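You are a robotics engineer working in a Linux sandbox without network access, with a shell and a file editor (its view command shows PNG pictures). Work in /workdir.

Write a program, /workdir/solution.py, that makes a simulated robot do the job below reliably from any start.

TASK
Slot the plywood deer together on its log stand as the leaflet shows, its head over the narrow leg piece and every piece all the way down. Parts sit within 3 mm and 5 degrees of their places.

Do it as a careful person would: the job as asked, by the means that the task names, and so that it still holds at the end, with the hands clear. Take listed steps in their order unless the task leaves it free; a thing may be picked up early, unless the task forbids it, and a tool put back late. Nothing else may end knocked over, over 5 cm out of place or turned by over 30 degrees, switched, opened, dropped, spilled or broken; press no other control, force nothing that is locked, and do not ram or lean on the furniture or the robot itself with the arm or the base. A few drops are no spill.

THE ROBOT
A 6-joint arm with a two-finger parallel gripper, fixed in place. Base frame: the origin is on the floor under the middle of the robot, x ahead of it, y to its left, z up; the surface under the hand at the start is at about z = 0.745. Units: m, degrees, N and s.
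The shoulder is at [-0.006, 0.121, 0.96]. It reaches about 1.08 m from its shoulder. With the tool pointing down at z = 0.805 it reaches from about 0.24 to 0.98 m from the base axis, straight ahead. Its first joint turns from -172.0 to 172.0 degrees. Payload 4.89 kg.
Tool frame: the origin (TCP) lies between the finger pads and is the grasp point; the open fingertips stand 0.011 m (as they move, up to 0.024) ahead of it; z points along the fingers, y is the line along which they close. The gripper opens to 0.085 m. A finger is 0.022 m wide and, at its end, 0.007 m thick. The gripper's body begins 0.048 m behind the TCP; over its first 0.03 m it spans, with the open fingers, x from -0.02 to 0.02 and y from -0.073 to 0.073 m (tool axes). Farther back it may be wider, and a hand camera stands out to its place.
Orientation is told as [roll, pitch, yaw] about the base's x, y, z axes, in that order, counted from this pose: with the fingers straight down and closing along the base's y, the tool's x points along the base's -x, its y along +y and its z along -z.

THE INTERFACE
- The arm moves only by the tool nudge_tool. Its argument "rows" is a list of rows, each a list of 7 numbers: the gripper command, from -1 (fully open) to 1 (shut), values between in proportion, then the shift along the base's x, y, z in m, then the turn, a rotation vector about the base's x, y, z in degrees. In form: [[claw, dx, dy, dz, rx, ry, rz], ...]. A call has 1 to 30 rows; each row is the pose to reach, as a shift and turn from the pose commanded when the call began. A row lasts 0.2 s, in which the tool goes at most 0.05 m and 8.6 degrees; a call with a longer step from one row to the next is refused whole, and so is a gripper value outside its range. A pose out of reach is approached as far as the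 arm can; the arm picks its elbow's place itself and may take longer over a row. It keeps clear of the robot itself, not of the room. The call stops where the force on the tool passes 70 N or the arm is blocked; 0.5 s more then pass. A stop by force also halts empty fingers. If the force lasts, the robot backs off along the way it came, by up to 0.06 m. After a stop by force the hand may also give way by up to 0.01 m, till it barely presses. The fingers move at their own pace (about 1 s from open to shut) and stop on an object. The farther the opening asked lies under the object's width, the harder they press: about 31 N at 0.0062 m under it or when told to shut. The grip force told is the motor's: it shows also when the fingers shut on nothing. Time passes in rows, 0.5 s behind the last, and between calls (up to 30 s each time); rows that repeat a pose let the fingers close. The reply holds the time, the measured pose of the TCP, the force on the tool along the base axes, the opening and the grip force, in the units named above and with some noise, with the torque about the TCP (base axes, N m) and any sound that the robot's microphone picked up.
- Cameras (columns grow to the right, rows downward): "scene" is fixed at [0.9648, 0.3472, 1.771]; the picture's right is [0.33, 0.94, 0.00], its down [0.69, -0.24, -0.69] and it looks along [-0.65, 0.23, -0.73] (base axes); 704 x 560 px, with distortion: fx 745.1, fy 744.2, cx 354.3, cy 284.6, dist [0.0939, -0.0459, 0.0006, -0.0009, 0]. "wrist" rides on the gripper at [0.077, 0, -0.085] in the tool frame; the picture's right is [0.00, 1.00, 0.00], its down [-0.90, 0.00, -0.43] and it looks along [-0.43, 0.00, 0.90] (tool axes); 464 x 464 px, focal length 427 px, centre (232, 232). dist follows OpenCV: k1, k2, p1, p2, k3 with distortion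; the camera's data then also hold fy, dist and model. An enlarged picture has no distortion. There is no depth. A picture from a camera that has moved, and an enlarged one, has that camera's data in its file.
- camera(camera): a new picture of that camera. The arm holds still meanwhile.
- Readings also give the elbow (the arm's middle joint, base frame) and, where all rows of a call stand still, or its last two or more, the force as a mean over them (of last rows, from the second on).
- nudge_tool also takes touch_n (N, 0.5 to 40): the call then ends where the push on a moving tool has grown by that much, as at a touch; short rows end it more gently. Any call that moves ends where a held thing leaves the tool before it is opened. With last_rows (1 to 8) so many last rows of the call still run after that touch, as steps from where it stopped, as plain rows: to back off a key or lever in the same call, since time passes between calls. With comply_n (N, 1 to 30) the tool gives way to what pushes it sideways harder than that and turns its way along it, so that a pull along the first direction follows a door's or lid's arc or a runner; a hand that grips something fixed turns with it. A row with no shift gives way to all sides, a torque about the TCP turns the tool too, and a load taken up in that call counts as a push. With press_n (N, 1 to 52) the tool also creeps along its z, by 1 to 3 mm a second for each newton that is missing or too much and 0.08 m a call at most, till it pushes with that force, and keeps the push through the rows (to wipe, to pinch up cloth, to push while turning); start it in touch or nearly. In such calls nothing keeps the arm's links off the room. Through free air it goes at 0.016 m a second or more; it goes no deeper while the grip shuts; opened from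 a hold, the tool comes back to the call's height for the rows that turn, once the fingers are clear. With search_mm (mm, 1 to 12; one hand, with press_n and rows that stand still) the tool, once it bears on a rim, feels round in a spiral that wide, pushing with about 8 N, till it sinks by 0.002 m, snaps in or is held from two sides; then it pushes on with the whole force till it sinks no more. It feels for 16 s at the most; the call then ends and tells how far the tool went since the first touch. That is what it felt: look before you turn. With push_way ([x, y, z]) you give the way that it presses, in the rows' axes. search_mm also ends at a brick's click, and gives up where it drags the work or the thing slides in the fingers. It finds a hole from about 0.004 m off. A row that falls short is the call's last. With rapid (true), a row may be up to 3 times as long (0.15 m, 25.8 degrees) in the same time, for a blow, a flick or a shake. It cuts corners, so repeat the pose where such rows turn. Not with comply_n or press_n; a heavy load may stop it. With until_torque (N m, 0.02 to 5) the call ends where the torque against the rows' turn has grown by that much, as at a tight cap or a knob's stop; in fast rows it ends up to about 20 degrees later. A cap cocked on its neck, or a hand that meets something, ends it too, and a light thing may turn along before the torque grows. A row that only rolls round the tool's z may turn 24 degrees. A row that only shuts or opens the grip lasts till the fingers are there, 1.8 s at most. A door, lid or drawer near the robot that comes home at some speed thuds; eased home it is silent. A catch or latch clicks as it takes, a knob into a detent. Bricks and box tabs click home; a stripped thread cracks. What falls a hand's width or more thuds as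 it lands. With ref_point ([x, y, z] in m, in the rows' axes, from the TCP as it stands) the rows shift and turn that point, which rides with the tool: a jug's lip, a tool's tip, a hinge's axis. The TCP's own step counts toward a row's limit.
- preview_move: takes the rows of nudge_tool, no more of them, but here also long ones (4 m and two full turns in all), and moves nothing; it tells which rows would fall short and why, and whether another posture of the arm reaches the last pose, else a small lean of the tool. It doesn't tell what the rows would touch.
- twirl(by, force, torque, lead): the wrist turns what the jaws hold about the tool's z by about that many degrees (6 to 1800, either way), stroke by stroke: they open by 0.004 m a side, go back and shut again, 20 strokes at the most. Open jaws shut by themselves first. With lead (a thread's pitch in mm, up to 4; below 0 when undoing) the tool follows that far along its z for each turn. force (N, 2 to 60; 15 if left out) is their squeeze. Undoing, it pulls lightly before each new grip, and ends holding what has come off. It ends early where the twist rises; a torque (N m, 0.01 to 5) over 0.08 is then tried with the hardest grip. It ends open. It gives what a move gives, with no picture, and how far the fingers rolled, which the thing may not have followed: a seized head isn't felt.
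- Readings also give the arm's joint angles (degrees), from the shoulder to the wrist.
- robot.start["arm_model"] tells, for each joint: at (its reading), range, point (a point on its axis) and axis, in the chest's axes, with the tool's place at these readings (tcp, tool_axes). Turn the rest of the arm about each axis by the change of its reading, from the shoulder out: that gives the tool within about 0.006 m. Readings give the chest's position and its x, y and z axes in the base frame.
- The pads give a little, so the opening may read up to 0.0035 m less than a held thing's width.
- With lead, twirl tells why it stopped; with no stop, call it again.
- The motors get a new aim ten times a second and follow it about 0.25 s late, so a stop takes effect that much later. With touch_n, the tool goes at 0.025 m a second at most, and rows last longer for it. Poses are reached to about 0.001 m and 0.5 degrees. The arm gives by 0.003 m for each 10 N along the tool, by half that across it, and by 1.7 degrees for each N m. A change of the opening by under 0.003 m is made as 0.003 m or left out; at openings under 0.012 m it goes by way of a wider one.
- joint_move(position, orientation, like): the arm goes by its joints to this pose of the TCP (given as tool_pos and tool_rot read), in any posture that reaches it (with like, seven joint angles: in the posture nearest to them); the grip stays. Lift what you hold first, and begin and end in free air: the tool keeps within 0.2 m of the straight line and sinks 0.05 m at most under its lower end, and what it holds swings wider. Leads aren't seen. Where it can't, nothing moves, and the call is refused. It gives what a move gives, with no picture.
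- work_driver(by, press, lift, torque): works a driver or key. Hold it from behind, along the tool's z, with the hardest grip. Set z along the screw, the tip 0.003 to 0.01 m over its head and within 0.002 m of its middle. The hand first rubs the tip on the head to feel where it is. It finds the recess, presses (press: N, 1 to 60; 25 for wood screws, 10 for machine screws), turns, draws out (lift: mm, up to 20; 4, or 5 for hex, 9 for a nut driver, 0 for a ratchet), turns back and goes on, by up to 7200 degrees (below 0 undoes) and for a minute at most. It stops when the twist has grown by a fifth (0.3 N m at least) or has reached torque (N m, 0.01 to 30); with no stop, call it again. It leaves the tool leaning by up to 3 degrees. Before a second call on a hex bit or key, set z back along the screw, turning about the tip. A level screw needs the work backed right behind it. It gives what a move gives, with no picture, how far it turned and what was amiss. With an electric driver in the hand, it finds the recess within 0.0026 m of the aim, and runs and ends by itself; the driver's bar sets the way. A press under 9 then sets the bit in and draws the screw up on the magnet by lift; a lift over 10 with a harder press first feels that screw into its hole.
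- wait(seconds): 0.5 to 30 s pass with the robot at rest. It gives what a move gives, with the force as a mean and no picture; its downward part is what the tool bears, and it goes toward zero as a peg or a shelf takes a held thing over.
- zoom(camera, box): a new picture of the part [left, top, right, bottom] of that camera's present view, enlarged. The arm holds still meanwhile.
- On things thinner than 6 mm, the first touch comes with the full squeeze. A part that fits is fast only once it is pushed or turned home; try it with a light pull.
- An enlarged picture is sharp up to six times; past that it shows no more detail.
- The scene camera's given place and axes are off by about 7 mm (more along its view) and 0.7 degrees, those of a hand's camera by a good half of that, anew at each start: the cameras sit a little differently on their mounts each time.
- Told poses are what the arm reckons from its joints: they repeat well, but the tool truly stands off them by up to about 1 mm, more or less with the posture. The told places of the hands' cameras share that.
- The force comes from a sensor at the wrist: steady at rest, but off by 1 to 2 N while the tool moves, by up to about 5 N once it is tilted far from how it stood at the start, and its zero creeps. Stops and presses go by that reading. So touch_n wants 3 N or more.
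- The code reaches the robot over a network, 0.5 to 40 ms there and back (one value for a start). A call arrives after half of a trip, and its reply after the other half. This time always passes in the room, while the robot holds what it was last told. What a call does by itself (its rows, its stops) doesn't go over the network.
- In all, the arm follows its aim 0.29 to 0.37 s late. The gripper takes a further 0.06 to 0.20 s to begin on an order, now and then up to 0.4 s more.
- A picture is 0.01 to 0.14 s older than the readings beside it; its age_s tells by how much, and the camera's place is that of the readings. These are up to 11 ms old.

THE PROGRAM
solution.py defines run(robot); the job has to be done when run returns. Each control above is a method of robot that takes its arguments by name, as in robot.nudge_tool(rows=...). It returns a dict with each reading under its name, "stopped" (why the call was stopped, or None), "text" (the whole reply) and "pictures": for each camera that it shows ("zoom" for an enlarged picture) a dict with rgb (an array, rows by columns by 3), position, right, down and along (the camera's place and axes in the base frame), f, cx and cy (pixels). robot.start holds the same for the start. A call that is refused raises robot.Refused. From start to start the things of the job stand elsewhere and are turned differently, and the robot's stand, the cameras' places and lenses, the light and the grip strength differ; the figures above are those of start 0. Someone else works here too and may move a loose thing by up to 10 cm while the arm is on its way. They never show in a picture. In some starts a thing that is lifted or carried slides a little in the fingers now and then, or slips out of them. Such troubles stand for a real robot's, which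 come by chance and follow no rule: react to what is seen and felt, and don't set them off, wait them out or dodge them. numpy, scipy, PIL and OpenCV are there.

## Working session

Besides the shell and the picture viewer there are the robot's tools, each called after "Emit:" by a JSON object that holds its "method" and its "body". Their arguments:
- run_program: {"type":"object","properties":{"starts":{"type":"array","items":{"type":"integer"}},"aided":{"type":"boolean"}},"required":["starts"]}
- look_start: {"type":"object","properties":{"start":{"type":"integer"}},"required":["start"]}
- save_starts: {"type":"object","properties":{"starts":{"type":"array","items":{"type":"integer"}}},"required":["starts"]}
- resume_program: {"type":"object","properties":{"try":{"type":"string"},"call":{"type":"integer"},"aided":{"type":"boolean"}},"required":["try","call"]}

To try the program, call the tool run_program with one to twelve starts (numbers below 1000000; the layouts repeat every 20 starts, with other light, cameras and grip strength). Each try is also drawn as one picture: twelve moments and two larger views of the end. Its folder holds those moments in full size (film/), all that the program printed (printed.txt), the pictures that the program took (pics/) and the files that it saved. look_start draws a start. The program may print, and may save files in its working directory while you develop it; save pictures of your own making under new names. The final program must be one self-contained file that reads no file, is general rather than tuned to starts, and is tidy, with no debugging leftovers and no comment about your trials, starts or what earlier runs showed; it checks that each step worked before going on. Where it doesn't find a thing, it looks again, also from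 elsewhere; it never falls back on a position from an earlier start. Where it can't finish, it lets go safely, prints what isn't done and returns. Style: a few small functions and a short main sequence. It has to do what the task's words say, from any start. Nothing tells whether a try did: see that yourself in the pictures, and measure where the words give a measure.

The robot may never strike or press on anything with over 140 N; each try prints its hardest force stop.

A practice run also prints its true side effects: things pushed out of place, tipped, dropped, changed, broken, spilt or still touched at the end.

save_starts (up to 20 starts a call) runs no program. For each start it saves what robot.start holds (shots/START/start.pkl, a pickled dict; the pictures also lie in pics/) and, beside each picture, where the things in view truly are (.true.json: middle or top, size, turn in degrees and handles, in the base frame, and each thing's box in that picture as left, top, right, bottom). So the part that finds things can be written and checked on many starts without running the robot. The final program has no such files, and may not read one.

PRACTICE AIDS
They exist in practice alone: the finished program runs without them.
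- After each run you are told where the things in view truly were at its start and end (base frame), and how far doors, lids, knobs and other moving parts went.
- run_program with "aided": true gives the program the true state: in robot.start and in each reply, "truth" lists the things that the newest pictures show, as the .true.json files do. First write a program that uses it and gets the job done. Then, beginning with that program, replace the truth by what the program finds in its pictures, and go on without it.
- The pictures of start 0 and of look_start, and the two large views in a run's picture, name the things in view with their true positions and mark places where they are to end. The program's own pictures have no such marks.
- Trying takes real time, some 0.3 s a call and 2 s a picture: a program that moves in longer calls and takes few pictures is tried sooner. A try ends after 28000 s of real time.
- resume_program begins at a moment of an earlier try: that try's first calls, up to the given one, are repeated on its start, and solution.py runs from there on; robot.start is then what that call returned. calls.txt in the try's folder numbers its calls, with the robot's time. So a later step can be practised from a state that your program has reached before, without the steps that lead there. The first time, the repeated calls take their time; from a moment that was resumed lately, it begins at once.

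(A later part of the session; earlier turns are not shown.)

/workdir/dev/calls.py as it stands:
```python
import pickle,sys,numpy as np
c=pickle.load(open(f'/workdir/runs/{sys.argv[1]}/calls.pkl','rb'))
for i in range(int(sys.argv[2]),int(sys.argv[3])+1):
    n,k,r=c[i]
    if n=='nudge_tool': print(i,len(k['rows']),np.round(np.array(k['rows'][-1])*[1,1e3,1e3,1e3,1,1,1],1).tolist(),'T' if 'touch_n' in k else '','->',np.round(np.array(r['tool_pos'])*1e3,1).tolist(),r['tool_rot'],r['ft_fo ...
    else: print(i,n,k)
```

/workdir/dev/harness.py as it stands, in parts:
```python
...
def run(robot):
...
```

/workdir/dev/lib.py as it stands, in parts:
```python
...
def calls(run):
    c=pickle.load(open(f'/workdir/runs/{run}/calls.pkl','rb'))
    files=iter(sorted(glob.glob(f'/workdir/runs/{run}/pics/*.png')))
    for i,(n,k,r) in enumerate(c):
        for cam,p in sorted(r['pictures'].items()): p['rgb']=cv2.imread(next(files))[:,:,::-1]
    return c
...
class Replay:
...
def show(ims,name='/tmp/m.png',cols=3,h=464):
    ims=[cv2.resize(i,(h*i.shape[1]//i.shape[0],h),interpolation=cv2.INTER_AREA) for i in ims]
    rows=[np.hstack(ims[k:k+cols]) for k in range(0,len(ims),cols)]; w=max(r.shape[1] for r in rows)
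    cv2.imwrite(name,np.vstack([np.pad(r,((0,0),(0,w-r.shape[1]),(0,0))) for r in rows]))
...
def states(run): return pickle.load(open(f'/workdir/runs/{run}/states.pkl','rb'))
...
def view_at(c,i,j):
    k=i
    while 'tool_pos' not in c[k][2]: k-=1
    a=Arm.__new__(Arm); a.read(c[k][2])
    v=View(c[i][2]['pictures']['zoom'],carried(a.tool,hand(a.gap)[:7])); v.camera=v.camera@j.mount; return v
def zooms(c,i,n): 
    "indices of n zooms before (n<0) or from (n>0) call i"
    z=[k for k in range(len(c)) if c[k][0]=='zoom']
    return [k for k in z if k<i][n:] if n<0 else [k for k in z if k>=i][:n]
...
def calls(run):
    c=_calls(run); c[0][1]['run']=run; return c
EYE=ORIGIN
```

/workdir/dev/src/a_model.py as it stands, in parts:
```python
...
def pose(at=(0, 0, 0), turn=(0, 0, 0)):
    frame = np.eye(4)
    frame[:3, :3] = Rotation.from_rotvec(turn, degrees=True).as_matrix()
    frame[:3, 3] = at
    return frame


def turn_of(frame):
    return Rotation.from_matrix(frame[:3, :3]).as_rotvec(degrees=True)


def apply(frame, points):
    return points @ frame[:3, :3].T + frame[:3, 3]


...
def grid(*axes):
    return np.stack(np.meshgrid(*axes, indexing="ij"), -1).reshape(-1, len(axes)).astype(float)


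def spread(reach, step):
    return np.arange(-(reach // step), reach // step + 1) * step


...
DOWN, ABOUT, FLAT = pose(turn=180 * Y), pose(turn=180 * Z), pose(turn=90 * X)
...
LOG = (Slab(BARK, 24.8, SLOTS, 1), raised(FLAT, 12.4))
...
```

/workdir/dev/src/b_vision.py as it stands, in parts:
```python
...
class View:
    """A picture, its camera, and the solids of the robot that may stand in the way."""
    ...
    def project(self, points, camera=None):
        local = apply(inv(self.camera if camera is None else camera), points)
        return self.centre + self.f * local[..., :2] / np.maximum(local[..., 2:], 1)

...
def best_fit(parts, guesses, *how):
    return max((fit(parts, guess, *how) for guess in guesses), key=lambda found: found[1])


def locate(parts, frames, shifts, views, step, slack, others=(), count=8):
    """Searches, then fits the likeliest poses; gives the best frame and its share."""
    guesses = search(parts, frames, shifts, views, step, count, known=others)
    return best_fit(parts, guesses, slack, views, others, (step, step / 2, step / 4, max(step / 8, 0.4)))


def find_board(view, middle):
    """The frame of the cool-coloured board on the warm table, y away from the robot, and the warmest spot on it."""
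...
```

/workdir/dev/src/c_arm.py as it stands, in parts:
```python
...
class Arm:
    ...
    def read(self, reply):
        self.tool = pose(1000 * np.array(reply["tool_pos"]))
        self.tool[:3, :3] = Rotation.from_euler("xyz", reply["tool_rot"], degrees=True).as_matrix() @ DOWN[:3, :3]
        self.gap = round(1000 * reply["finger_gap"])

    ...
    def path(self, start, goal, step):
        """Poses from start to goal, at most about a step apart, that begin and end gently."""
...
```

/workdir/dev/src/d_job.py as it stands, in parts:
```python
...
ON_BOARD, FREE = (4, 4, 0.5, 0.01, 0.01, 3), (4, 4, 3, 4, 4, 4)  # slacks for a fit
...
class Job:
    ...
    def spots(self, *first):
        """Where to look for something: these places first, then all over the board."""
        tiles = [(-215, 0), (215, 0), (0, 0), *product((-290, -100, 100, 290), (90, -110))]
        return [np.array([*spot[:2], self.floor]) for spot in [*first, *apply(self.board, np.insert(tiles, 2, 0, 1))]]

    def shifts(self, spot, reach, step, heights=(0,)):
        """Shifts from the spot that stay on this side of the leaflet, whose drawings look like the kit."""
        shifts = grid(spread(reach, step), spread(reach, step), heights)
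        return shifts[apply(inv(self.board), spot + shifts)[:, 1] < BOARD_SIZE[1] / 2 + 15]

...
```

Emit:
{"method": "run_program", "body": {"starts": [77,68,79,80,81,86,87,89,90,91]}}

```text
start 77: the program ran to its end; ended at 365 s after 163 calls; force stops 0; side effects: none; picture: runs/031_start77/film.png
truly, at the start (base frame, m): narrow leg piece middle [0.18, 0.615, 0.793], turned 0.0 degrees; wide leg piece middle [0.52, 0.72, 0.793], turned 0.0 degrees; deer body middle [0.15, 0.72, 0.791], turned 0.0 degrees; antler piece middle [0.585, 0.615, 0.784], turned 0.0 degrees; deer tail middle [0.49, 0.595, 0.773], turned 0.0 degrees; deer kit board middle [0.35, 0.645, 0.754], turned 0.0 degrees; slotted log stand middle [0.35, 0.679, 0.767], turned 0.0 degrees
truly, at the end (base frame, m): narrow leg piece middle [0.382, 0.683, 0.805], turned -90.0 degrees; wide leg piece middle [0.314, 0.683, 0.805], turned -90.0 degrees; deer body middle [0.362, 0.683, 0.849], turned 0.0 degrees; antler piece middle [0.405, 0.683, 0.895], turned -91.0 degrees; deer tail middle [0.296, 0.683, 0.844], turned 89.0 degrees; slotted log stand middle [0.348, 0.682, 0.767], turned 0.0 degrees; deer kit board middle [0.35, 0.645, 0.754], turned 0.0 degrees; deer leaflet middle [0.405, 0.935, 0.878], turned 0.0 degrees
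cpu 35 calls 164

start 68: the program ran to its end; ended at 358 s after 160 calls; force stops 0; side effects: none; picture: runs/031_start68/film.png
truly, at the start (base frame, m): narrow leg piece middle [0.13, 0.615, 0.793], turned 0.0 degrees; wide leg piece middle [0.47, 0.72, 0.793], turned 0.0 degrees; deer body middle [0.1, 0.72, 0.791], turned 0.0 degrees; antler piece middle [0.535, 0.615, 0.784], turned 0.0 degrees; deer tail middle [0.44, 0.595, 0.773], turned 0.0 degrees; deer kit board middle [0.3, 0.645, 0.754], turned 0.0 degrees; slotted log stand middle [0.3, 0.679, 0.767], turned 0.0 degrees
truly, at the end (base frame, m): narrow leg piece middle [0.333, 0.683, 0.805], turned 90.0 degrees; wide leg piece middle [0.265, 0.683, 0.805], turned 90.0 degrees; deer body middle [0.313, 0.683, 0.849], turned 0.0 degrees; antler piece middle [0.356, 0.683, 0.895], turned 91.0 degrees; deer tail middle [0.247, 0.683, 0.845], turned 91.0 degrees; slotted log stand middle [0.299, 0.682, 0.767], turned 0.0 degrees; deer kit board middle [0.3, 0.645, 0.754], turned 0.0 degrees; deer leaflet middle [0.3, 0.939, 0.878], turned 2.0 degrees
cpu 38 calls 161

start 79: the program ran to its end; ended at 336 s after 154 calls; force stops 0; side effects: none; picture: runs/031_start79/film.png
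truly, at the start (base frame, m): narrow leg piece middle [0.13, 0.715, 0.793], turned 0.0 degrees; wide leg piece middle [0.47, 0.82, 0.793], turned 0.0 degrees; deer body middle [0.1, 0.82, 0.791], turned 0.0 degrees; antler piece middle [0.535, 0.715, 0.784], turned 0.0 degrees; deer tail middle [0.44, 0.695, 0.773], turned 0.0 degrees
truly, at the end (base frame, m): narrow leg piece middle [0.334, 0.781, 0.805], turned 90.0 degrees; wide leg piece middle [0.266, 0.781, 0.805], turned 90.0 degrees; deer body middle [0.315, 0.781, 0.849], turned 0.0 degrees; antler piece middle [0.357, 0.781, 0.895], turned 90.0 degrees; deer tail middle [0.248, 0.78, 0.845], turned 91.0 degrees; slotted log stand middle [0.3, 0.779, 0.767], turned 0.0 degrees; deer kit board middle [0.3, 0.745, 0.754], turned 0.0 degrees; deer leaflet middle [0.285, 1.041, 0.878], turned 1.0 degrees
cpu 34 calls 155

start 80: the program ran to its end; ended at 349 s after 152 calls; force stops 0; side effects: none; picture: runs/031_start80/film.png
truly, at the start (base frame, m): narrow leg piece middle [0.03, 0.665, 0.793], turned 0.0 degrees; wide leg piece middle [0.37, 0.77, 0.793], turned 0.0 degrees; deer body middle [0.0, 0.77, 0.791], turned 0.0 degrees; antler piece middle [0.435, 0.665, 0.784], turned 0.0 degrees; deer tail middle [0.34, 0.645, 0.773], turned 0.0 degrees
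truly, at the end (base frame, m): narrow leg piece middle [0.234, 0.73, 0.805], turned 90.0 degrees; wide leg piece middle [0.166, 0.73, 0.805], turned 90.0 degrees; deer body middle [0.214, 0.73, 0.849], turned 0.0 degrees; antler piece middle [0.257, 0.729, 0.895], turned 90.0 degrees; deer tail middle [0.148, 0.73, 0.845], turned -90.0 degrees; slotted log stand middle [0.2, 0.729, 0.767], turned 0.0 degrees; deer kit board middle [0.2, 0.695, 0.754], turned 0.0 degrees; deer leaflet middle [0.2, 0.985, 0.878], turned 0.0 degrees
cpu 38 calls 153

start 81: the program ran to its end; ended at 1147 s after 450 calls; force stops 0; side effects: deer hind is still touched; picture: runs/031_start81/film.png
truly, at the start (base frame, m): narrow leg piece middle [0.13, 0.665, 0.793], turned 0.0 degrees; wide leg piece middle [0.47, 0.77, 0.793], turned 0.0 degrees; deer body middle [0.1, 0.77, 0.791], turned 0.0 degrees; antler piece middle [0.535, 0.665, 0.784], turned 0.0 degrees; deer tail middle [0.44, 0.645, 0.773], turned 0.0 degrees
truly, at the end (base frame, m): narrow leg piece middle [0.209, 0.791, 0.805], turned 125.0 degrees; wide leg piece middle [0.262, 0.827, 0.819], turned 125.0 degrees; deer body middle [0.099, 0.77, 0.791], turned 0.0 degrees; antler piece middle [0.535, 0.665, 0.784], turned 0.0 degrees; deer tail middle [0.44, 0.645, 0.773], turned 0.0 degrees; slotted log stand middle [0.235, 0.813, 0.767], turned 35.0 degrees; deer kit board middle [0.3, 0.695, 0.754], turned 0.0 degrees; deer leaflet middle [0.378, 0.985, 0.878], turned 2.0 degrees
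wide leg piece: the arm did not arrive
 line 671, in snap
    reply = self.robot.zoom(camera=camera, box=np.rint([*middle - half, *middle + half]).astype(int).tolist())
  File "solution.py", line 1135, in call
    if len(s.calls) > _MAX: raise RuntimeError('too many calls')
                            ^^^^^^^^^^^^^^^^^^^^^^^^^^^^^^^^^^^^
RuntimeError: too many calls

cpu 109 calls 451

start 86: the program ran to its end; ended at 1117 s after 450 calls; force stops 0; side effects: deer hind is still touched; picture: runs/031_start86/film.png
truly, at the start (base frame, m): narrow leg piece middle [0.03, 0.665, 0.793], turned 0.0 degrees; wide leg piece middle [0.37, 0.77, 0.793], turned 0.0 degrees; deer body middle [0.0, 0.77, 0.791], turned 0.0 degrees; antler piece middle [0.435, 0.665, 0.784], turned 0.0 degrees; deer tail middle [0.34, 0.645, 0.773], turned 0.0 degrees
truly, at the end (base frame, m): narrow leg piece middle [0.173, 0.767, 0.805], turned 78.0 degrees; wide leg piece middle [0.264, 0.742, 0.783], turned 168.0 degrees; deer body middle [0.0, 0.77, 0.791], turned 0.0 degrees; slotted log stand middle [0.205, 0.754, 0.767], turned -12.0 degrees; deer kit board middle [0.2, 0.695, 0.754], turned 0.0 degrees; deer leaflet middle [0.21, 0.987, 0.878], turned 0.0 degrees
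wide leg piece: it slipped out of the fingers
wide leg piece: it slipped out of the fingers
wide leg piece: it slipped out of the fingers
~~~~~^^^^^^^^^
  File "solution.py", line 527, in send
    reply = self.robot.nudge_tool(rows=np.array(rows).tolist(), **options)
  File "solution.py", line 1135, in call
    if len(s.calls) > _MAX: raise RuntimeError('too many calls')
                            ^^^^^^^^^^^^^^^^^^^^^^^^^^^^^^^^^^^^
RuntimeError: too many calls

cpu 136 calls 451

start 87: the program ran to its end; ended at 1141 s after 450 calls; force stops 0; side effects: deer hind is still touched; picture: runs/031_start87/film.png
truly, at the start (base frame, m): narrow leg piece middle [0.18, 0.615, 0.793], turned 0.0 degrees; wide leg piece middle [0.52, 0.72, 0.793], turned 0.0 degrees; deer body middle [0.15, 0.72, 0.791], turned 0.0 degrees; antler piece middle [0.585, 0.615, 0.784], turned 0.0 degrees; deer tail middle [0.49, 0.595, 0.773], turned 0.0 degrees; deer kit board middle [0.35, 0.645, 0.754], turned 0.0 degrees; slotted log stand middle [0.35, 0.679, 0.767], turned 0.0 degrees
truly, at the end (base frame, m): narrow leg piece middle [0.316, 0.718, 0.805], turned -93.0 degrees; wide leg piece middle [0.384, 0.711, 0.816], turned -93.0 degrees; deer body middle [0.15, 0.72, 0.791], turned -1.0 degrees; antler piece middle [0.585, 0.615, 0.784], turned 0.0 degrees; deer tail middle [0.49, 0.595, 0.773], turned 0.0 degrees; slotted log stand middle [0.35, 0.712, 0.767], turned -3.0 degrees; deer kit board middle [0.35, 0.645, 0.754], turned 0.0 degrees; deer leaflet middle [0.288, 0.941, 0.878], turned -1.0 degrees
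wide leg piece: it is no longer where it was
wide leg piece: it slipped out of the fingers
wide leg piece: it slipped out of the fingers
wide leg piece: it slipped out of the fingers
wide leg piece: it slipped out of the fingers
~~~~~^^^^^^^^^
  File "solution.py", line 527, in send
    reply = self.robot.nudge_tool(rows=np.array(rows).tolist(), **options)
  File "solution.py", line 1135, in call
    if len(s.calls) > _MAX: raise RuntimeError('too many calls')
                            ^^^^^^^^^^^^^^^^^^^^^^^^^^^^^^^^^^^^
RuntimeError: too many calls

cpu 179 calls 451

start 89: the program ran to its end; ended at 370 s after 166 calls; force stops 0; side effects: none; picture: runs/031_start89/film.png
truly, at the start (base frame, m): narrow leg piece middle [0.23, 0.615, 0.793], turned 0.0 degrees; wide leg piece middle [0.57, 0.72, 0.793], turned 0.0 degrees; deer body middle [0.2, 0.72, 0.791], turned 0.0 degrees; antler piece middle [0.635, 0.615, 0.784], turned 0.0 degrees; deer tail middle [0.54, 0.595, 0.773], turned 0.0 degrees
truly, at the end (base frame, m): narrow leg piece middle [0.431, 0.68, 0.805], turned 90.0 degrees; wide leg piece middle [0.363, 0.681, 0.805], turned 90.0 degrees; deer body middle [0.411, 0.68, 0.849], turned -1.0 degrees; antler piece middle [0.454, 0.68, 0.895], turned 89.0 degrees; deer tail middle [0.345, 0.681, 0.845], turned -91.0 degrees; slotted log stand middle [0.397, 0.679, 0.767], turned 0.0 degrees; deer kit board middle [0.4, 0.645, 0.754], turned 0.0 degrees; deer leaflet middle [0.397, 0.936, 0.878], turned 0.0 degrees
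cpu 40 calls 167

start 90: the program ran to its end; ended at 342 s after 154 calls; force stops 0; side effects: none; picture: runs/031_start90/film.png
truly, at the start (base frame, m): narrow leg piece middle [0.13, 0.615, 0.793], turned 0.0 degrees; wide leg piece middle [0.47, 0.72, 0.793], turned 0.0 degrees; deer body middle [0.1, 0.72, 0.791], turned 0.0 degrees; antler piece middle [0.535, 0.615, 0.784], turned 0.0 degrees; deer tail middle [0.44, 0.595, 0.773], turned 0.0 degrees
truly, at the end (base frame, m): narrow leg piece middle [0.334, 0.679, 0.805], turned 90.0 degrees; wide leg piece middle [0.265, 0.679, 0.805], turned 90.0 degrees; deer body middle [0.314, 0.679, 0.849], turned 0.0 degrees; antler piece middle [0.356, 0.678, 0.895], turned -90.0 degrees; deer tail middle [0.247, 0.679, 0.844], turned -90.0 degrees; slotted log stand middle [0.299, 0.678, 0.767], turned 0.0 degrees; deer kit board middle [0.3, 0.645, 0.754], turned 0.0 degrees; deer leaflet middle [0.309, 0.937, 0.878], turned 3.0 degrees
cpu 39 calls 155

start 91: the program ran to its end; ended at 1030 s after 450 calls; force stops 0; side effects: deer hind is still touched; picture: runs/031_start91/film.png
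truly, at the start (base frame, m): narrow leg piece middle [0.18, 0.615, 0.793], turned 0.0 degrees; wide leg piece middle [0.52, 0.72, 0.793], turned 0.0 degrees; deer body middle [0.15, 0.72, 0.791], turned 0.0 degrees; antler piece middle [0.585, 0.615, 0.784], turned 0.0 degrees; deer tail middle [0.49, 0.595, 0.773], turned 0.0 degrees
truly, at the end (base frame, m): narrow leg piece middle [0.356, 0.617, 0.805], turned 68.0 degrees; wide leg piece middle [0.297, 0.645, 0.838], turned -113.0 degrees; deer body middle [0.15, 0.72, 0.791], turned 0.0 degrees; antler piece middle [0.585, 0.615, 0.784], turned 0.0 degrees; slotted log stand middle [0.325, 0.629, 0.767], turned -22.0 degrees; deer kit board middle [0.35, 0.645, 0.754], turned 0.0 degrees; deer leaflet middle [0.376, 0.934, 0.878], turned 2.0 degrees
 line 671, in snap
    reply = self.robot.zoom(camera=camera, box=np.rint([*middle - half, *middle + half]).astype(int).tolist())
  File "solution.py", line 1135, in call
    if len(s.calls) > _MAX: raise RuntimeError('too many calls')
                            ^^^^^^^^^^^^^^^^^^^^^^^^^^^^^^^^^^^^
RuntimeError: too many calls

cpu 85 calls 451
```

```bash
cd /workdir; for s in 81 86 87 91 80; do head -8 runs/031_start$s/log.txt | cut -c1-110; done; cat > /tmp/a.py <<'E'
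exec(open('/workdir/dev/lib.py').read())
ims=[]
for s in (81,86,87,91,80,90):
    c=calls(f'031_start{s}'); k=zooms(c,0,3)[2]; ims.append(c[k][2]['pictures']['zoom']['rgb'][:,:,::-1].copy())
show(ims,cols=3,h=400)
E
python /tmp/a.py
```

```text
[3] find_stand
    fit logx1 v1 0.57 (304.9 728.2 752.5 0 0 0.2) d(0.9 2.2 -1.5 0 0 0.2)
    fit logx1 v1 0.64 (306.4 725.9 746.3 0 0 179.8) d(-1.5 -1.7 -6.2 0 0 -0.4)*
[7] calibrate
    fit logx1 v2 0.54 (299.2 725.3 748.5 0 0 -179.9) d(7.2 0.6 2.2 0 0 0.3)
    fit logx1 v3 0.75 (300.8 725 752.2 0 0 -179.8) d(-1.6 0.4 3.7 0 0 0.1)
    fit logx1 v4 0.78 (300.7 724.7 753.9 0 0 179.4) d(0.2 0.3 1.7 0 0 -0.7)
    fit logx1 v5 0.80 (300.7 724.8 754.3 0 0 179.2) d(0 -0.1 0.4 0 0 -0.3)
[3] find_stand
    fit logx1 v1 0.51 (197.3 728.6 752.4 0 0 -0.1) d(-1.8 0.6 -1.6 0 0 -0.1)
    fit logx1 v1 0.67 (197.1 736.7 745.9 0 0 -179.8) d(0.3 -4.1 -6.5 0 0 0.3)*
[7] calibrate
    fit logx1 v2 0.71 (198.8 732.9 746.2 0 0 -179.8) d(-1.7 3.8 0.3 0 0 0)
    fit logx1 v3 0.68 (200.6 734.3 751.5 0 0 -179.4) d(-1.8 -1.4 5.3 0 0 0.4)
    fit logx1 v4 0.78 (200.6 734.1 753.4 0 0 -179.8) d(-0.1 0.2 1.9 0 0 -0.4)
    fit logx1 v5 0.76 (200.5 734.1 754.1 0 0 -180.0) d(0.2 0 0.8 0 0 -0.2)
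[3] find_stand
    fit logx1 v1 0.56 (350.9 674.9 754.5 0 0 -0.1) d(-2.1 -1.2 0.5 0 0 -0.1)
    fit logx1 v1 0.78 (348.4 678.4 759.6 0 0 -179.8) d(0.4 2.5 5.1 0 0 0.3)*
[7] calibrate
    fit logx1 v2 0.74 (351.9 684 758.4 0 0 179.8) d(-3.5 -5.6 -1.2 0 0 -0.4)
    fit logx1 v3 0.72 (350 684.8 753 0 0 -179.9) d(1.9 -0.8 -5.3 0 0 0.2)
    fit logx1 v4 0.80 (349.9 685 752.5 0 0 179.8) d(0.1 -0.2 -0.6 0 0 -0.3)
    fit logx1 v5 0.78 (349.6 684.7 753.6 0 0 179.7) d(0.4 0.2 1.2 0 0 -0.1)
[3] find_stand
    fit logx1 v1 0.95 (349.8 683.7 755.7 0 0 0.0) d(-2.2 -1.3 1.7 0 0 0.0)
    fit logx1 v1 0.95 (349.7 683.9 757.5 0 0 0.0) d(-0.1 0.2 1.8 0 0 0)
[8] calibrate
    fit logx1 v2 0.97 (350.3 681.5 758 0 0 0.0) d(0.5 -2.5 0.5 0 0 0)
    fit logx1 v3 0.99 (349.3 680.7 754.4 0 0 -0.6) d(-0.9 -0.7 -3.6 0 0 -0.6)
    fit logx1 v4 0.99 (349.3 680.8 753.8 0 0 -1.0) d(0 0.1 -0.5 0 0 -0.4)
    fit logx1 v5 0.99 (349.4 680.9 753.7 0 0 -1.1) d(0.1 0 -0.2 0 0 -0.1)
[3] find_stand
    fit logx1 v1 0.96 (200 725.5 756 0 0 0.0) d(-2 -1.4 2 0 0 0.0)
    fit logx1 v1 0.96 (199.8 725.4 757.7 0 0 0.1) d(-0.2 -0.1 1.7 0 0 0.1)
[7] calibrate
    fit logx1 v2 0.97 (201.4 729.8 757 0 0 -0.1) d(1.6 4.4 -0.7 0 0 -0.2)
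    fit logx1 v3 0.98 (200.8 729.7 754.5 0 0 0) d(-0.6 -0.1 -2.5 0 0 0.1)
    fit logx1 v4 0.97 (200.8 729.7 754.2 0 0 0.1) d(0 0 -0.3 0 0 0.1)
    fit logx1 v5 0.98 (200.8 729.6 753.9 0 0 0.1) d(0 -0.1 -0.3 0 0 0)
```

View /tmp/m.png

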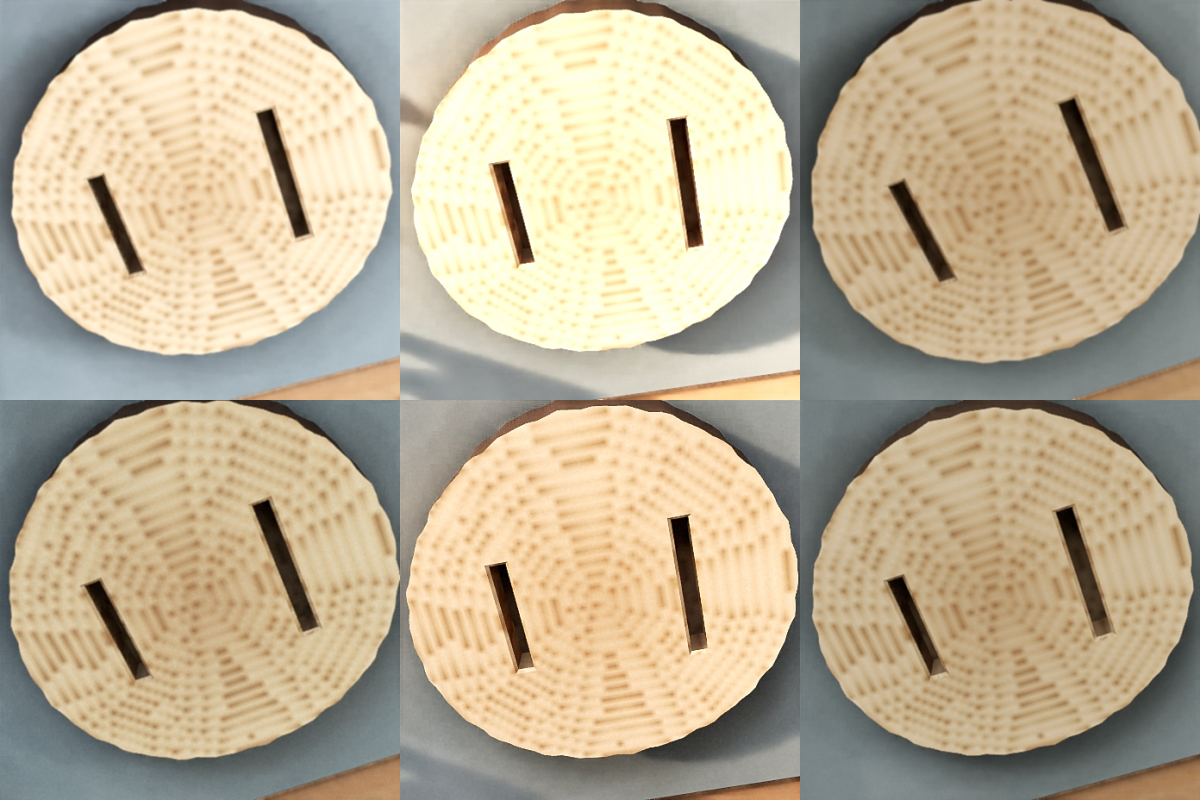

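```bash
cd /workdir; grep -v "fit narrowx2 v1 0.[01]" runs/031_start91/log.txt | sed -n '/pick narrow/,$p' | cut -c1-118 | head -50; python dev/calls.py 031_start91 56 64
```

```text
[45] pick narrow leg piece
    fit narrowx1 v1 0.76 (178.6 616.2 753.9 0.1 0.3 -1.0) d(-0.9 0.5 0 0 0 0)
[52] push_home
[52] put narrow leg piece
[56] measure_hold
    fit logx1 v1 0.83 (349 681.5 753.6 0 0 -1.2) d(-0.4 0.6 0 0 0 -0.1)
    fit logx1 v1 0.22 (355.4 694.7 754.3 -0.3 0 -0.5) d(0.4 -1.8 0.6 -0.3 0 0.7)
    fit narrowx1 v1 0.58 (382.6 680.8 801.6 0.1 0 88.8) d(-0.3 0.8 0 -0.2 -0.1 0.2)
    fit narrowx1 v1 0.65 (382.4 676.1 788.2 -5.2 5.4 88.7) d(-4.9 0.1 3.7 0 6.9 0.0)*
  STOP 60 stopped in row 3: it sank and bears again, or is held from two sides; the commanded pose i
[63] check narrow leg piece
[63] watch_deer
    fit narrowx2 v2 0.39 (350.5 683.7 753.5 0 0 -4.1) d(-0.9 -3.9 -0.1 0 0 5.1)*
    fit narrowx1 v2 0.74 (385.5 680 765.8 0.4 -0.2 87.8) d(0.1 0.6 0.1 -0.1 -0.5 1.8)
    grip [0] 6 (519.7 720.8 813.3 -179.8 1.6 0.4)
[68] pick wide leg piece
    fit wide lx1 v1 0.78 (519.6 720.9 754.1 0.4 -0.3 178.7) d(0.2 -0.1 0 0 0 -0.2)
[75] push_home
[75] put wide leg piece
[79] measure_hold
    fit narrowx2 v1 0.65 (350.7 683.6 753.5 0 0 -3.1) d(0.2 -0.1 -0.1 0 0 1.0)
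    fit narrowx2 v1 0.75 (359.9 702.2 748.2 1 -0.9 -2.6) d(3 3.8 -5.3 1 -0.9 0.4)
    fit wide lx1 v2 0.23 (316.3 686.8 802.6 0.6 -0.1 85.7) d(-0.1 0.2 -0.5 -0.3 -0.1 0.2)
    fit wide lx1 v2 0.68 (315.3 685.1 805.8 0.6 0.4 85.5) d(-2.7 0.7 -0.8 -0.3 6.4 0.2)*
[82] measure_hold
    fit narrowx2 v1 0.70 (350.8 683.4 753.4 0 0 -3.0) d(0.1 -0.1 -0.1 0 0 0.1)
    fit narrowx2 v1 0.73 (359.1 701.1 750.1 1.2 -1 -2.6) d(2.2 2.8 -3.2 1.2 -1 0.4)
    fit wide lx1 v2 0.72 (316.7 684.4 801.7 -0.2 0.2 86.9) d(0.5 0 -0.4 -0.1 0.1 0)
    fit wide lx1 v2 0.76 (316.6 684.2 802.2 -0.3 0.3 87.0) d(-1.6 0.1 1.8 0 9.1 -0.1)*
[87] measure_hold
    fit narrowx2 v1 0.65 (349.5 680.5 753.4 0 0 -5.7) d(-1.1 -3 0 0 0 -2.7)
    fit narrowx2 v1 0.77 (356.8 696.8 750.4 0.2 -0.3 -5.5) d(-1.2 -4.8 -3 0.2 -0.3 0.2)*
    fit wide lx1 v2 0.54 (315.4 687.8 782.8 0.6 -0.2 86.4) d(0.5 0 0.2 0.2 -0.3 0)
    fit wide lx1 v2 0.54 (315.4 688.6 782.9 1.4 -1.2 86.5) d(-1.9 0.1 1.9 0.1 -1.2 -0.1)*
[91] measure_hold
    fit narrowx2 v1 0.67 (349.7 680.4 753.3 0 0 -5.7) d(0.3 0 -0.1 0 0 0.1)
    fit narrowx2 v1 0.77 (358.8 699 748.7 1.1 -0.9 -5.4) d(2.7 3.9 -4.6 1.1 -0.8 0.3)
    fit wide lx1 v2 0.75 (316.3 683.7 799.2 0.3 0.1 85.1) d(-0.2 0.1 -0.3 -0.2 -0.2 -0.1)
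    fit wide lx1 v2 0.76 (316.3 683.8 799.3 0.3 0 85.1) d(-0.3 0 -2.1 0 8.9 0)*
[96] measure_hold
    fit narrowx2 v1 0.26 (349.9 680.3 753.2 0 0 -5.8) d(0.2 -0.2 0 0 0 -0.2)
    fit wide lx1 v1 0.62 (315 686.7 783.2 -0.1 -0.1 84.0) d(-0.1 -0.1 0 -0.2 0 0.0)
    fit wide lx1 v1 0.62 (314.1 678.2 774.4 -6.7 7.3 83.7) d(-0.4 0 1.7 -0.1 3 0.1)*
[97] find_stand
    fit narrowx2 v1 0.72 (350.8 678.5 751.8 0 0 -9.6) d(0.8 2.2 -1.9 0 0 -1.6)
    fit narrowx2 v1 0.72 (350.4 679.1 749.9 0 0 -9.0) d(1.5 0.8 -2 0 0 0.6)
[107] measure_hold
    fit narrowx2 v1 0.71 (350.7 677.6 749.9 0 0 -7.9) d(0.5 -1.4 0 0 0 1.1)
    fit narrowx2 v1 0.73 (357.7 694.8 750.4 1.2 -0.9 -8.5) d(2.8 8.7 0.5 1.3 -0.8 -0.7)*
    fit wide lx1 v2 0.06 (317.2 684.4 797.6 0 -0.1 80.7) d(0.1 0 -0.1 -0.1 0 0.3)
56 zoom {'camera': 'wrist', 'box': [19, 40, 443, 464]}
57 zoom {'camera': 'scene', 'box': [210, 264, 314, 368]}
58 4 [1.0, 0.4, 0.2, -10.0, -0.1, -0.2, 0.0]  -> [383.5, 680.6, 851.1] [-0.1, 0.0, 89.0] [0.0, -0.1, 0.2] 5.9  []
59 12 [1.0, 0.1, 0.0, -27.1, -0.0, -0.0, -0.0] T -> [383.6, 681.0, 838.1] [-0.1, 0.0, 89.0] [0.3, 0.0, 0.5] 5.9 stopped in row 8: th []
60 3 [1.0, 0.0, 0.0, 0.0, 0.0, 0.0, 0.0]  -> [385.8, 679.5, 825.0] [0.1, 0.2, 89.0] [-0.3, -0.1, 1.3] 5.9 stopped in row 3: it []
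61 6 [0.5, 0.0, 0.0, 0.0, 0.0, -0.0, 0.0]  -> [385.8, 679.5, 825.1] [0.1, 0.2, 89.0] [-0.2, 0.0, 0.5] 19.9  []
62 7 [0.5, 0.1, 0.2, 55.1, 0.0, -0.0, 0.0]  -> [386.0, 679.5, 879.5] [0.1, 0.2, 89.0] [0.1, 0.0, 0.1] 19.9  []
63 7 [0.5, -23.3, -82.4, 66.7, 15.2, 1.0, 9.9]  -> [362.5, 597.2, 946.9] [-0.2, -14.9, 99.1] [0.7, 0.2, -0.3] 19.9  []
64 6 [-1.0, 0.0, 0.0, 0.0, 0.0, -0.0, -0.0]  -> [362.5, 597.2, 946.8] [-0.2, -14.9, 99.1] [0.6, 0.1, -0.2] 84.8  []
```

```bash
cd /workdir; cat > /tmp/a.py <<'E'
exec(open('/workdir/dev/lib.py').read())
import os,re
from multiprocessing import Pool
cv2.setNumThreads(1)
runs={}
for d in sorted(glob.glob('/workdir/runs/0[23]*')):
    if os.path.exists(d+'/calls.pkl') and os.path.exists(d+'/log.txt') and int(os.path.basename(d)[:3])>=22: runs[d.split('start')[1]]=os.path.basename(d)
def load(run,n):
    c=pickle.load(open(f'/workdir/runs/{run}/calls.pkl','rb')); files=iter(sorted(glob.glob(f'/workdir/runs/{run}/pics/*.png')))
    for i,(nm,k,r) in enumerate(c[:n]):
        for cam,p in sorted(r['pictures'].items()): p['rgb']=cv2.imread(next(files))[:,:,::-1]
    return c
def one(run):
    c=load(run,20); j=Job(Replay(c)); k=zooms(c,0,3); board,blob=find_board(View(c[k[0]][2]['pictures']['zoom']),j.arm.shoulder); j.board=board
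    spot=j.spots(blob)[0]; V=[view_at(c,k[1],j)]
    frame,s1=locate([LOG],[pose(spot,yaw*Z) for yaw in range(0,360,8)],j.shifts(spot,140,4),V,4,ON_BOARD)
    V=[view_at(c,k[2],j)]; slack=(4,4,5,0.01,0.01,3)
    g,s2=locate([LOG],[frame,frame@ABOUT],grid(spread(12,2),spread(12,2),[0]),V,3,slack)
    res=[best_fit([LOG],[g@pose(y*Y)@t for y in (-10,-5,0,5,10)],slack,V,(),(5,3,1.5,0.8,0.4)) for t in (EYE,ABOUT)]
    res.sort(key=lambda r:abs(turn_of(r[0])[2]))
    return run[4:],round(s1,2),round(s2,2),round(turn_of(g)[2]),round(res[0][1],2),round(res[1][1],2)
with Pool(2) as P: R=P.map(one,runs.values())
a=np.array([r[1:] for r in R]); print(len(R)); print(np.percentile(a,[0,5,50,95,100],axis=0))
print([tuple(map(str,r)) for r in R if r[1]<0.8 or r[2]<0.85 or r[4]-r[5]<0.15])
E
time python /tmp/a.py
```

```text
48
[[   0.51    0.64 -180.      0.63    0.6 ]
 [   0.55    0.77    0.      0.78    0.71]
 [   0.94    0.96    0.      0.96    0.84]
 [   0.97    1.      0.65    1.      0.86]
 [   0.98    1.    180.      1.      0.86]]
[('start20', '0.55', '0.79', '0', '0.8', '0.73'), ('start21', '0.98', '0.97', '0', '0.97', '0.84'), ('start22', '0.95', '0.99', '1', '0.99', '0.85'), ('start25', '0.96', '0.98', '0', '0.99', '0.86'), ('start26', '0.96', '0.97', '0', '0.98', '0.85'), ('start27', '0.81', '0.96', '0', '0.96', '0.82'), ('start29', '0.94', '0.96', '0', '0.96', '0.85'), ('start30', '0.93', '0.93', '0', '0.94', '0.81'), ('start31', '0.65', '0.85', '0', '0.85', '0.76'), ('start32', '0.96', '1.0', '0', '1.0', '0.86'), ('start33', '0.92', '0.94', '0', '0.94', '0.83'), ('start34', '0.97', '0.99', '0', '0.99', '0.85'), ('start41', '0.98', '0.98', '0', '0.98', '0.85'), ('start43', '0.93', '0.96', '0', '0.96', '0.84'), ('start44', '0.73', '0.99', '0', '0.99', '0.86'), ('start45',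 '0.56', '1.0', '0', '1.0', '0.86'), ('start48', '0.92', '0.95', '0', '0.96', '0.85'), ('start49', '0.55', '0.96', '0', '0.96', '0.84'), ('start55', '0.91', '0.92', '0', '0.92', '0.79'), ('start56', '0.94', '0.97', '0', '0.98', '0.85'), ('start57', '0.96', '0.97', '0', '0.97', '0.84'), ('start58', '0.94', '0.83', '0', '0.83', '0.76'), ('start42', '0.96', '0.96', '1', '0.96', '0.84'), ('start46', '0.95', '0.98', '0', '0.98', '0.85'), ('start47', '0.55', '1.0', '0', '1.0', '0.86'), ('start50', '0.67', '0.96', '0', '0.96', '0.84'), ('start51', '0.76', '0.96', '0', '0.96', '0.85'), ('start53', '0.54', '0.96', '0', '0.96', '0.84'), ('start54', '0.95', '0.97', '0', '0.97', '0.84'), ('start62', '0.92', '0.77', '0', '0.79', '0.71'), ('start63', '0.95', '0.99', '0', '0.99', '0.86'), ('start64', '0.97', '0.97', '0', '0.97', '0.85'), ('start65', '0.95', '0.84', '0', '0.85', '0.75'), ('start68', '0.97', '0.95', '0', '0.95', '0.83'), ('start75', '0.97', '0.99', '0', '0.99', '0.85'), ('start76', '0.96', '0.96', '0', '0.96', '0.83'), ('start78', '0.94', '0.97', '0', '0.97', '0.84'), ('start79', '0.96', '0.99', '0', '0.99', '0.86'), ('start80', '0.96', '0.96', '0', '0.96', '0.86'), ('start81', '0.57', '0.64', '180', '0.63', '0.61'), ('start86', '0.51', '0.67', '-180', '0.66', '0.6'), ('start87', '0.56', '0.78', '-180', '0.78', '0.78'), ('start89', '0.78', '0.79', '0', '0.82', '0.72'), ('start90', '0.8', '0.96', '0', '0.96', '0.83'), ('start91', '0.95', '0.95', '0', '0.95', '0.83')]
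real	1m41.761s
user	3m18.921s
sys	0m2.435s
```

```bash
cd /workdir; cat > /tmp/c.py <<'E'
exec(open('/tmp/a.py').read().split('def one')[0])
ims=[]
for run in ('031_start81','031_start86','031_start87','027_start62'):
    c=load(run,20); j=Job(Replay(c)); k=zooms(c,0,3); V=[view_at(c,k[2],j)]
    st=states(run)[0][3]['stand']; g=pose((*(np.round(st[:2,3]/10-(0,0))*10),754)); g[1,3]=round((g[1,3]-30)/50)*50+30
    for z in (-8,0,8):
        f,s=best_fit([LOG],[g@pose((x,y,z)) for y in (-10,-5,0,5,10) for x in (-6,-3,0,3,6)],(4,4,5,.01,.01,3),V,(),(3,1.5,0.8,0.4)); print(run,z,vec(f),round(s,2))
    print(V[0].camera[:3,3], V[0].f, V[0].rgb.shape, c[k[2]][2]['pictures']['zoom'].get('age_s'), vec(states(run)[0][3]['mount']))
    im=inl(V[0],[(LOG[0],f@LOG[1])],s=3); p=(V[0].project(apply(f,25*Z))*3).astype(int); ims.append(im[p[1]-330:p[1]+330,p[0]-480:p[0]+480])
show(ims,cols=2,h=520)
E
python /tmp/c.py
```

```text
031_start81 -8 [306.46 731.01 745.97  -0.    -0.     0.04] 0.63
031_start81 0 [306.1  730.52 747.17  -0.     0.    -0.08] 0.64
031_start81 8 [306.36 730.81 746.32  -0.    -0.     0.02] 0.77
[ 268.9  620.9 1013. ] 806.2 (464, 464, 3) 0.035 [ 6.93  0.13 -7.68 -0.17 -0.43  0.57]
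031_start86 -8 [196.47 735.35 736.21  -0.    -0.    -0.11] 0.68
031_start86 0 [196.98 730.77 747.37  -0.     0.     0.03] 0.68
031_start86 8 [197.01 727.98 752.26  -0.    -0.    -0.09] 0.47
[ 174.8  618.1 1012.6] 803.0 (464, 464, 3) 0.105 [-4.92  0.15 -7.37 -0.37  0.21  0.03]
031_start87 -8 [348.5  673.75 759.38   0.    -0.    -0.08] 0.74
031_start87 0 [348.44 675.56 759.57   0.    -0.     0.08] 0.76
031_start87 8 [348.48 673.72 759.44  -0.    -0.    -0.05] 0.79
[ 306.4  571.6 1014.9] 803.0 (464, 464, 3) 0.134 [-3.05  5.3   7.62  0.46  0.99  0.65]
027_start62 -8 [202.2  784.05 755.67   0.    -0.    -0.08] 0.75
027_start62 0 [202.2  784.03 755.75   0.    -0.    -0.06] 0.77
027_start62 8 [202.18 783.97 755.89  -0.    -0.    -0.  ] 0.84
[ 182.   675.  1015.9] 806.2 (464, 464, 3) 0.019 [ 0.89 -1.84 -0.61  0.57  0.05  1.07]
```

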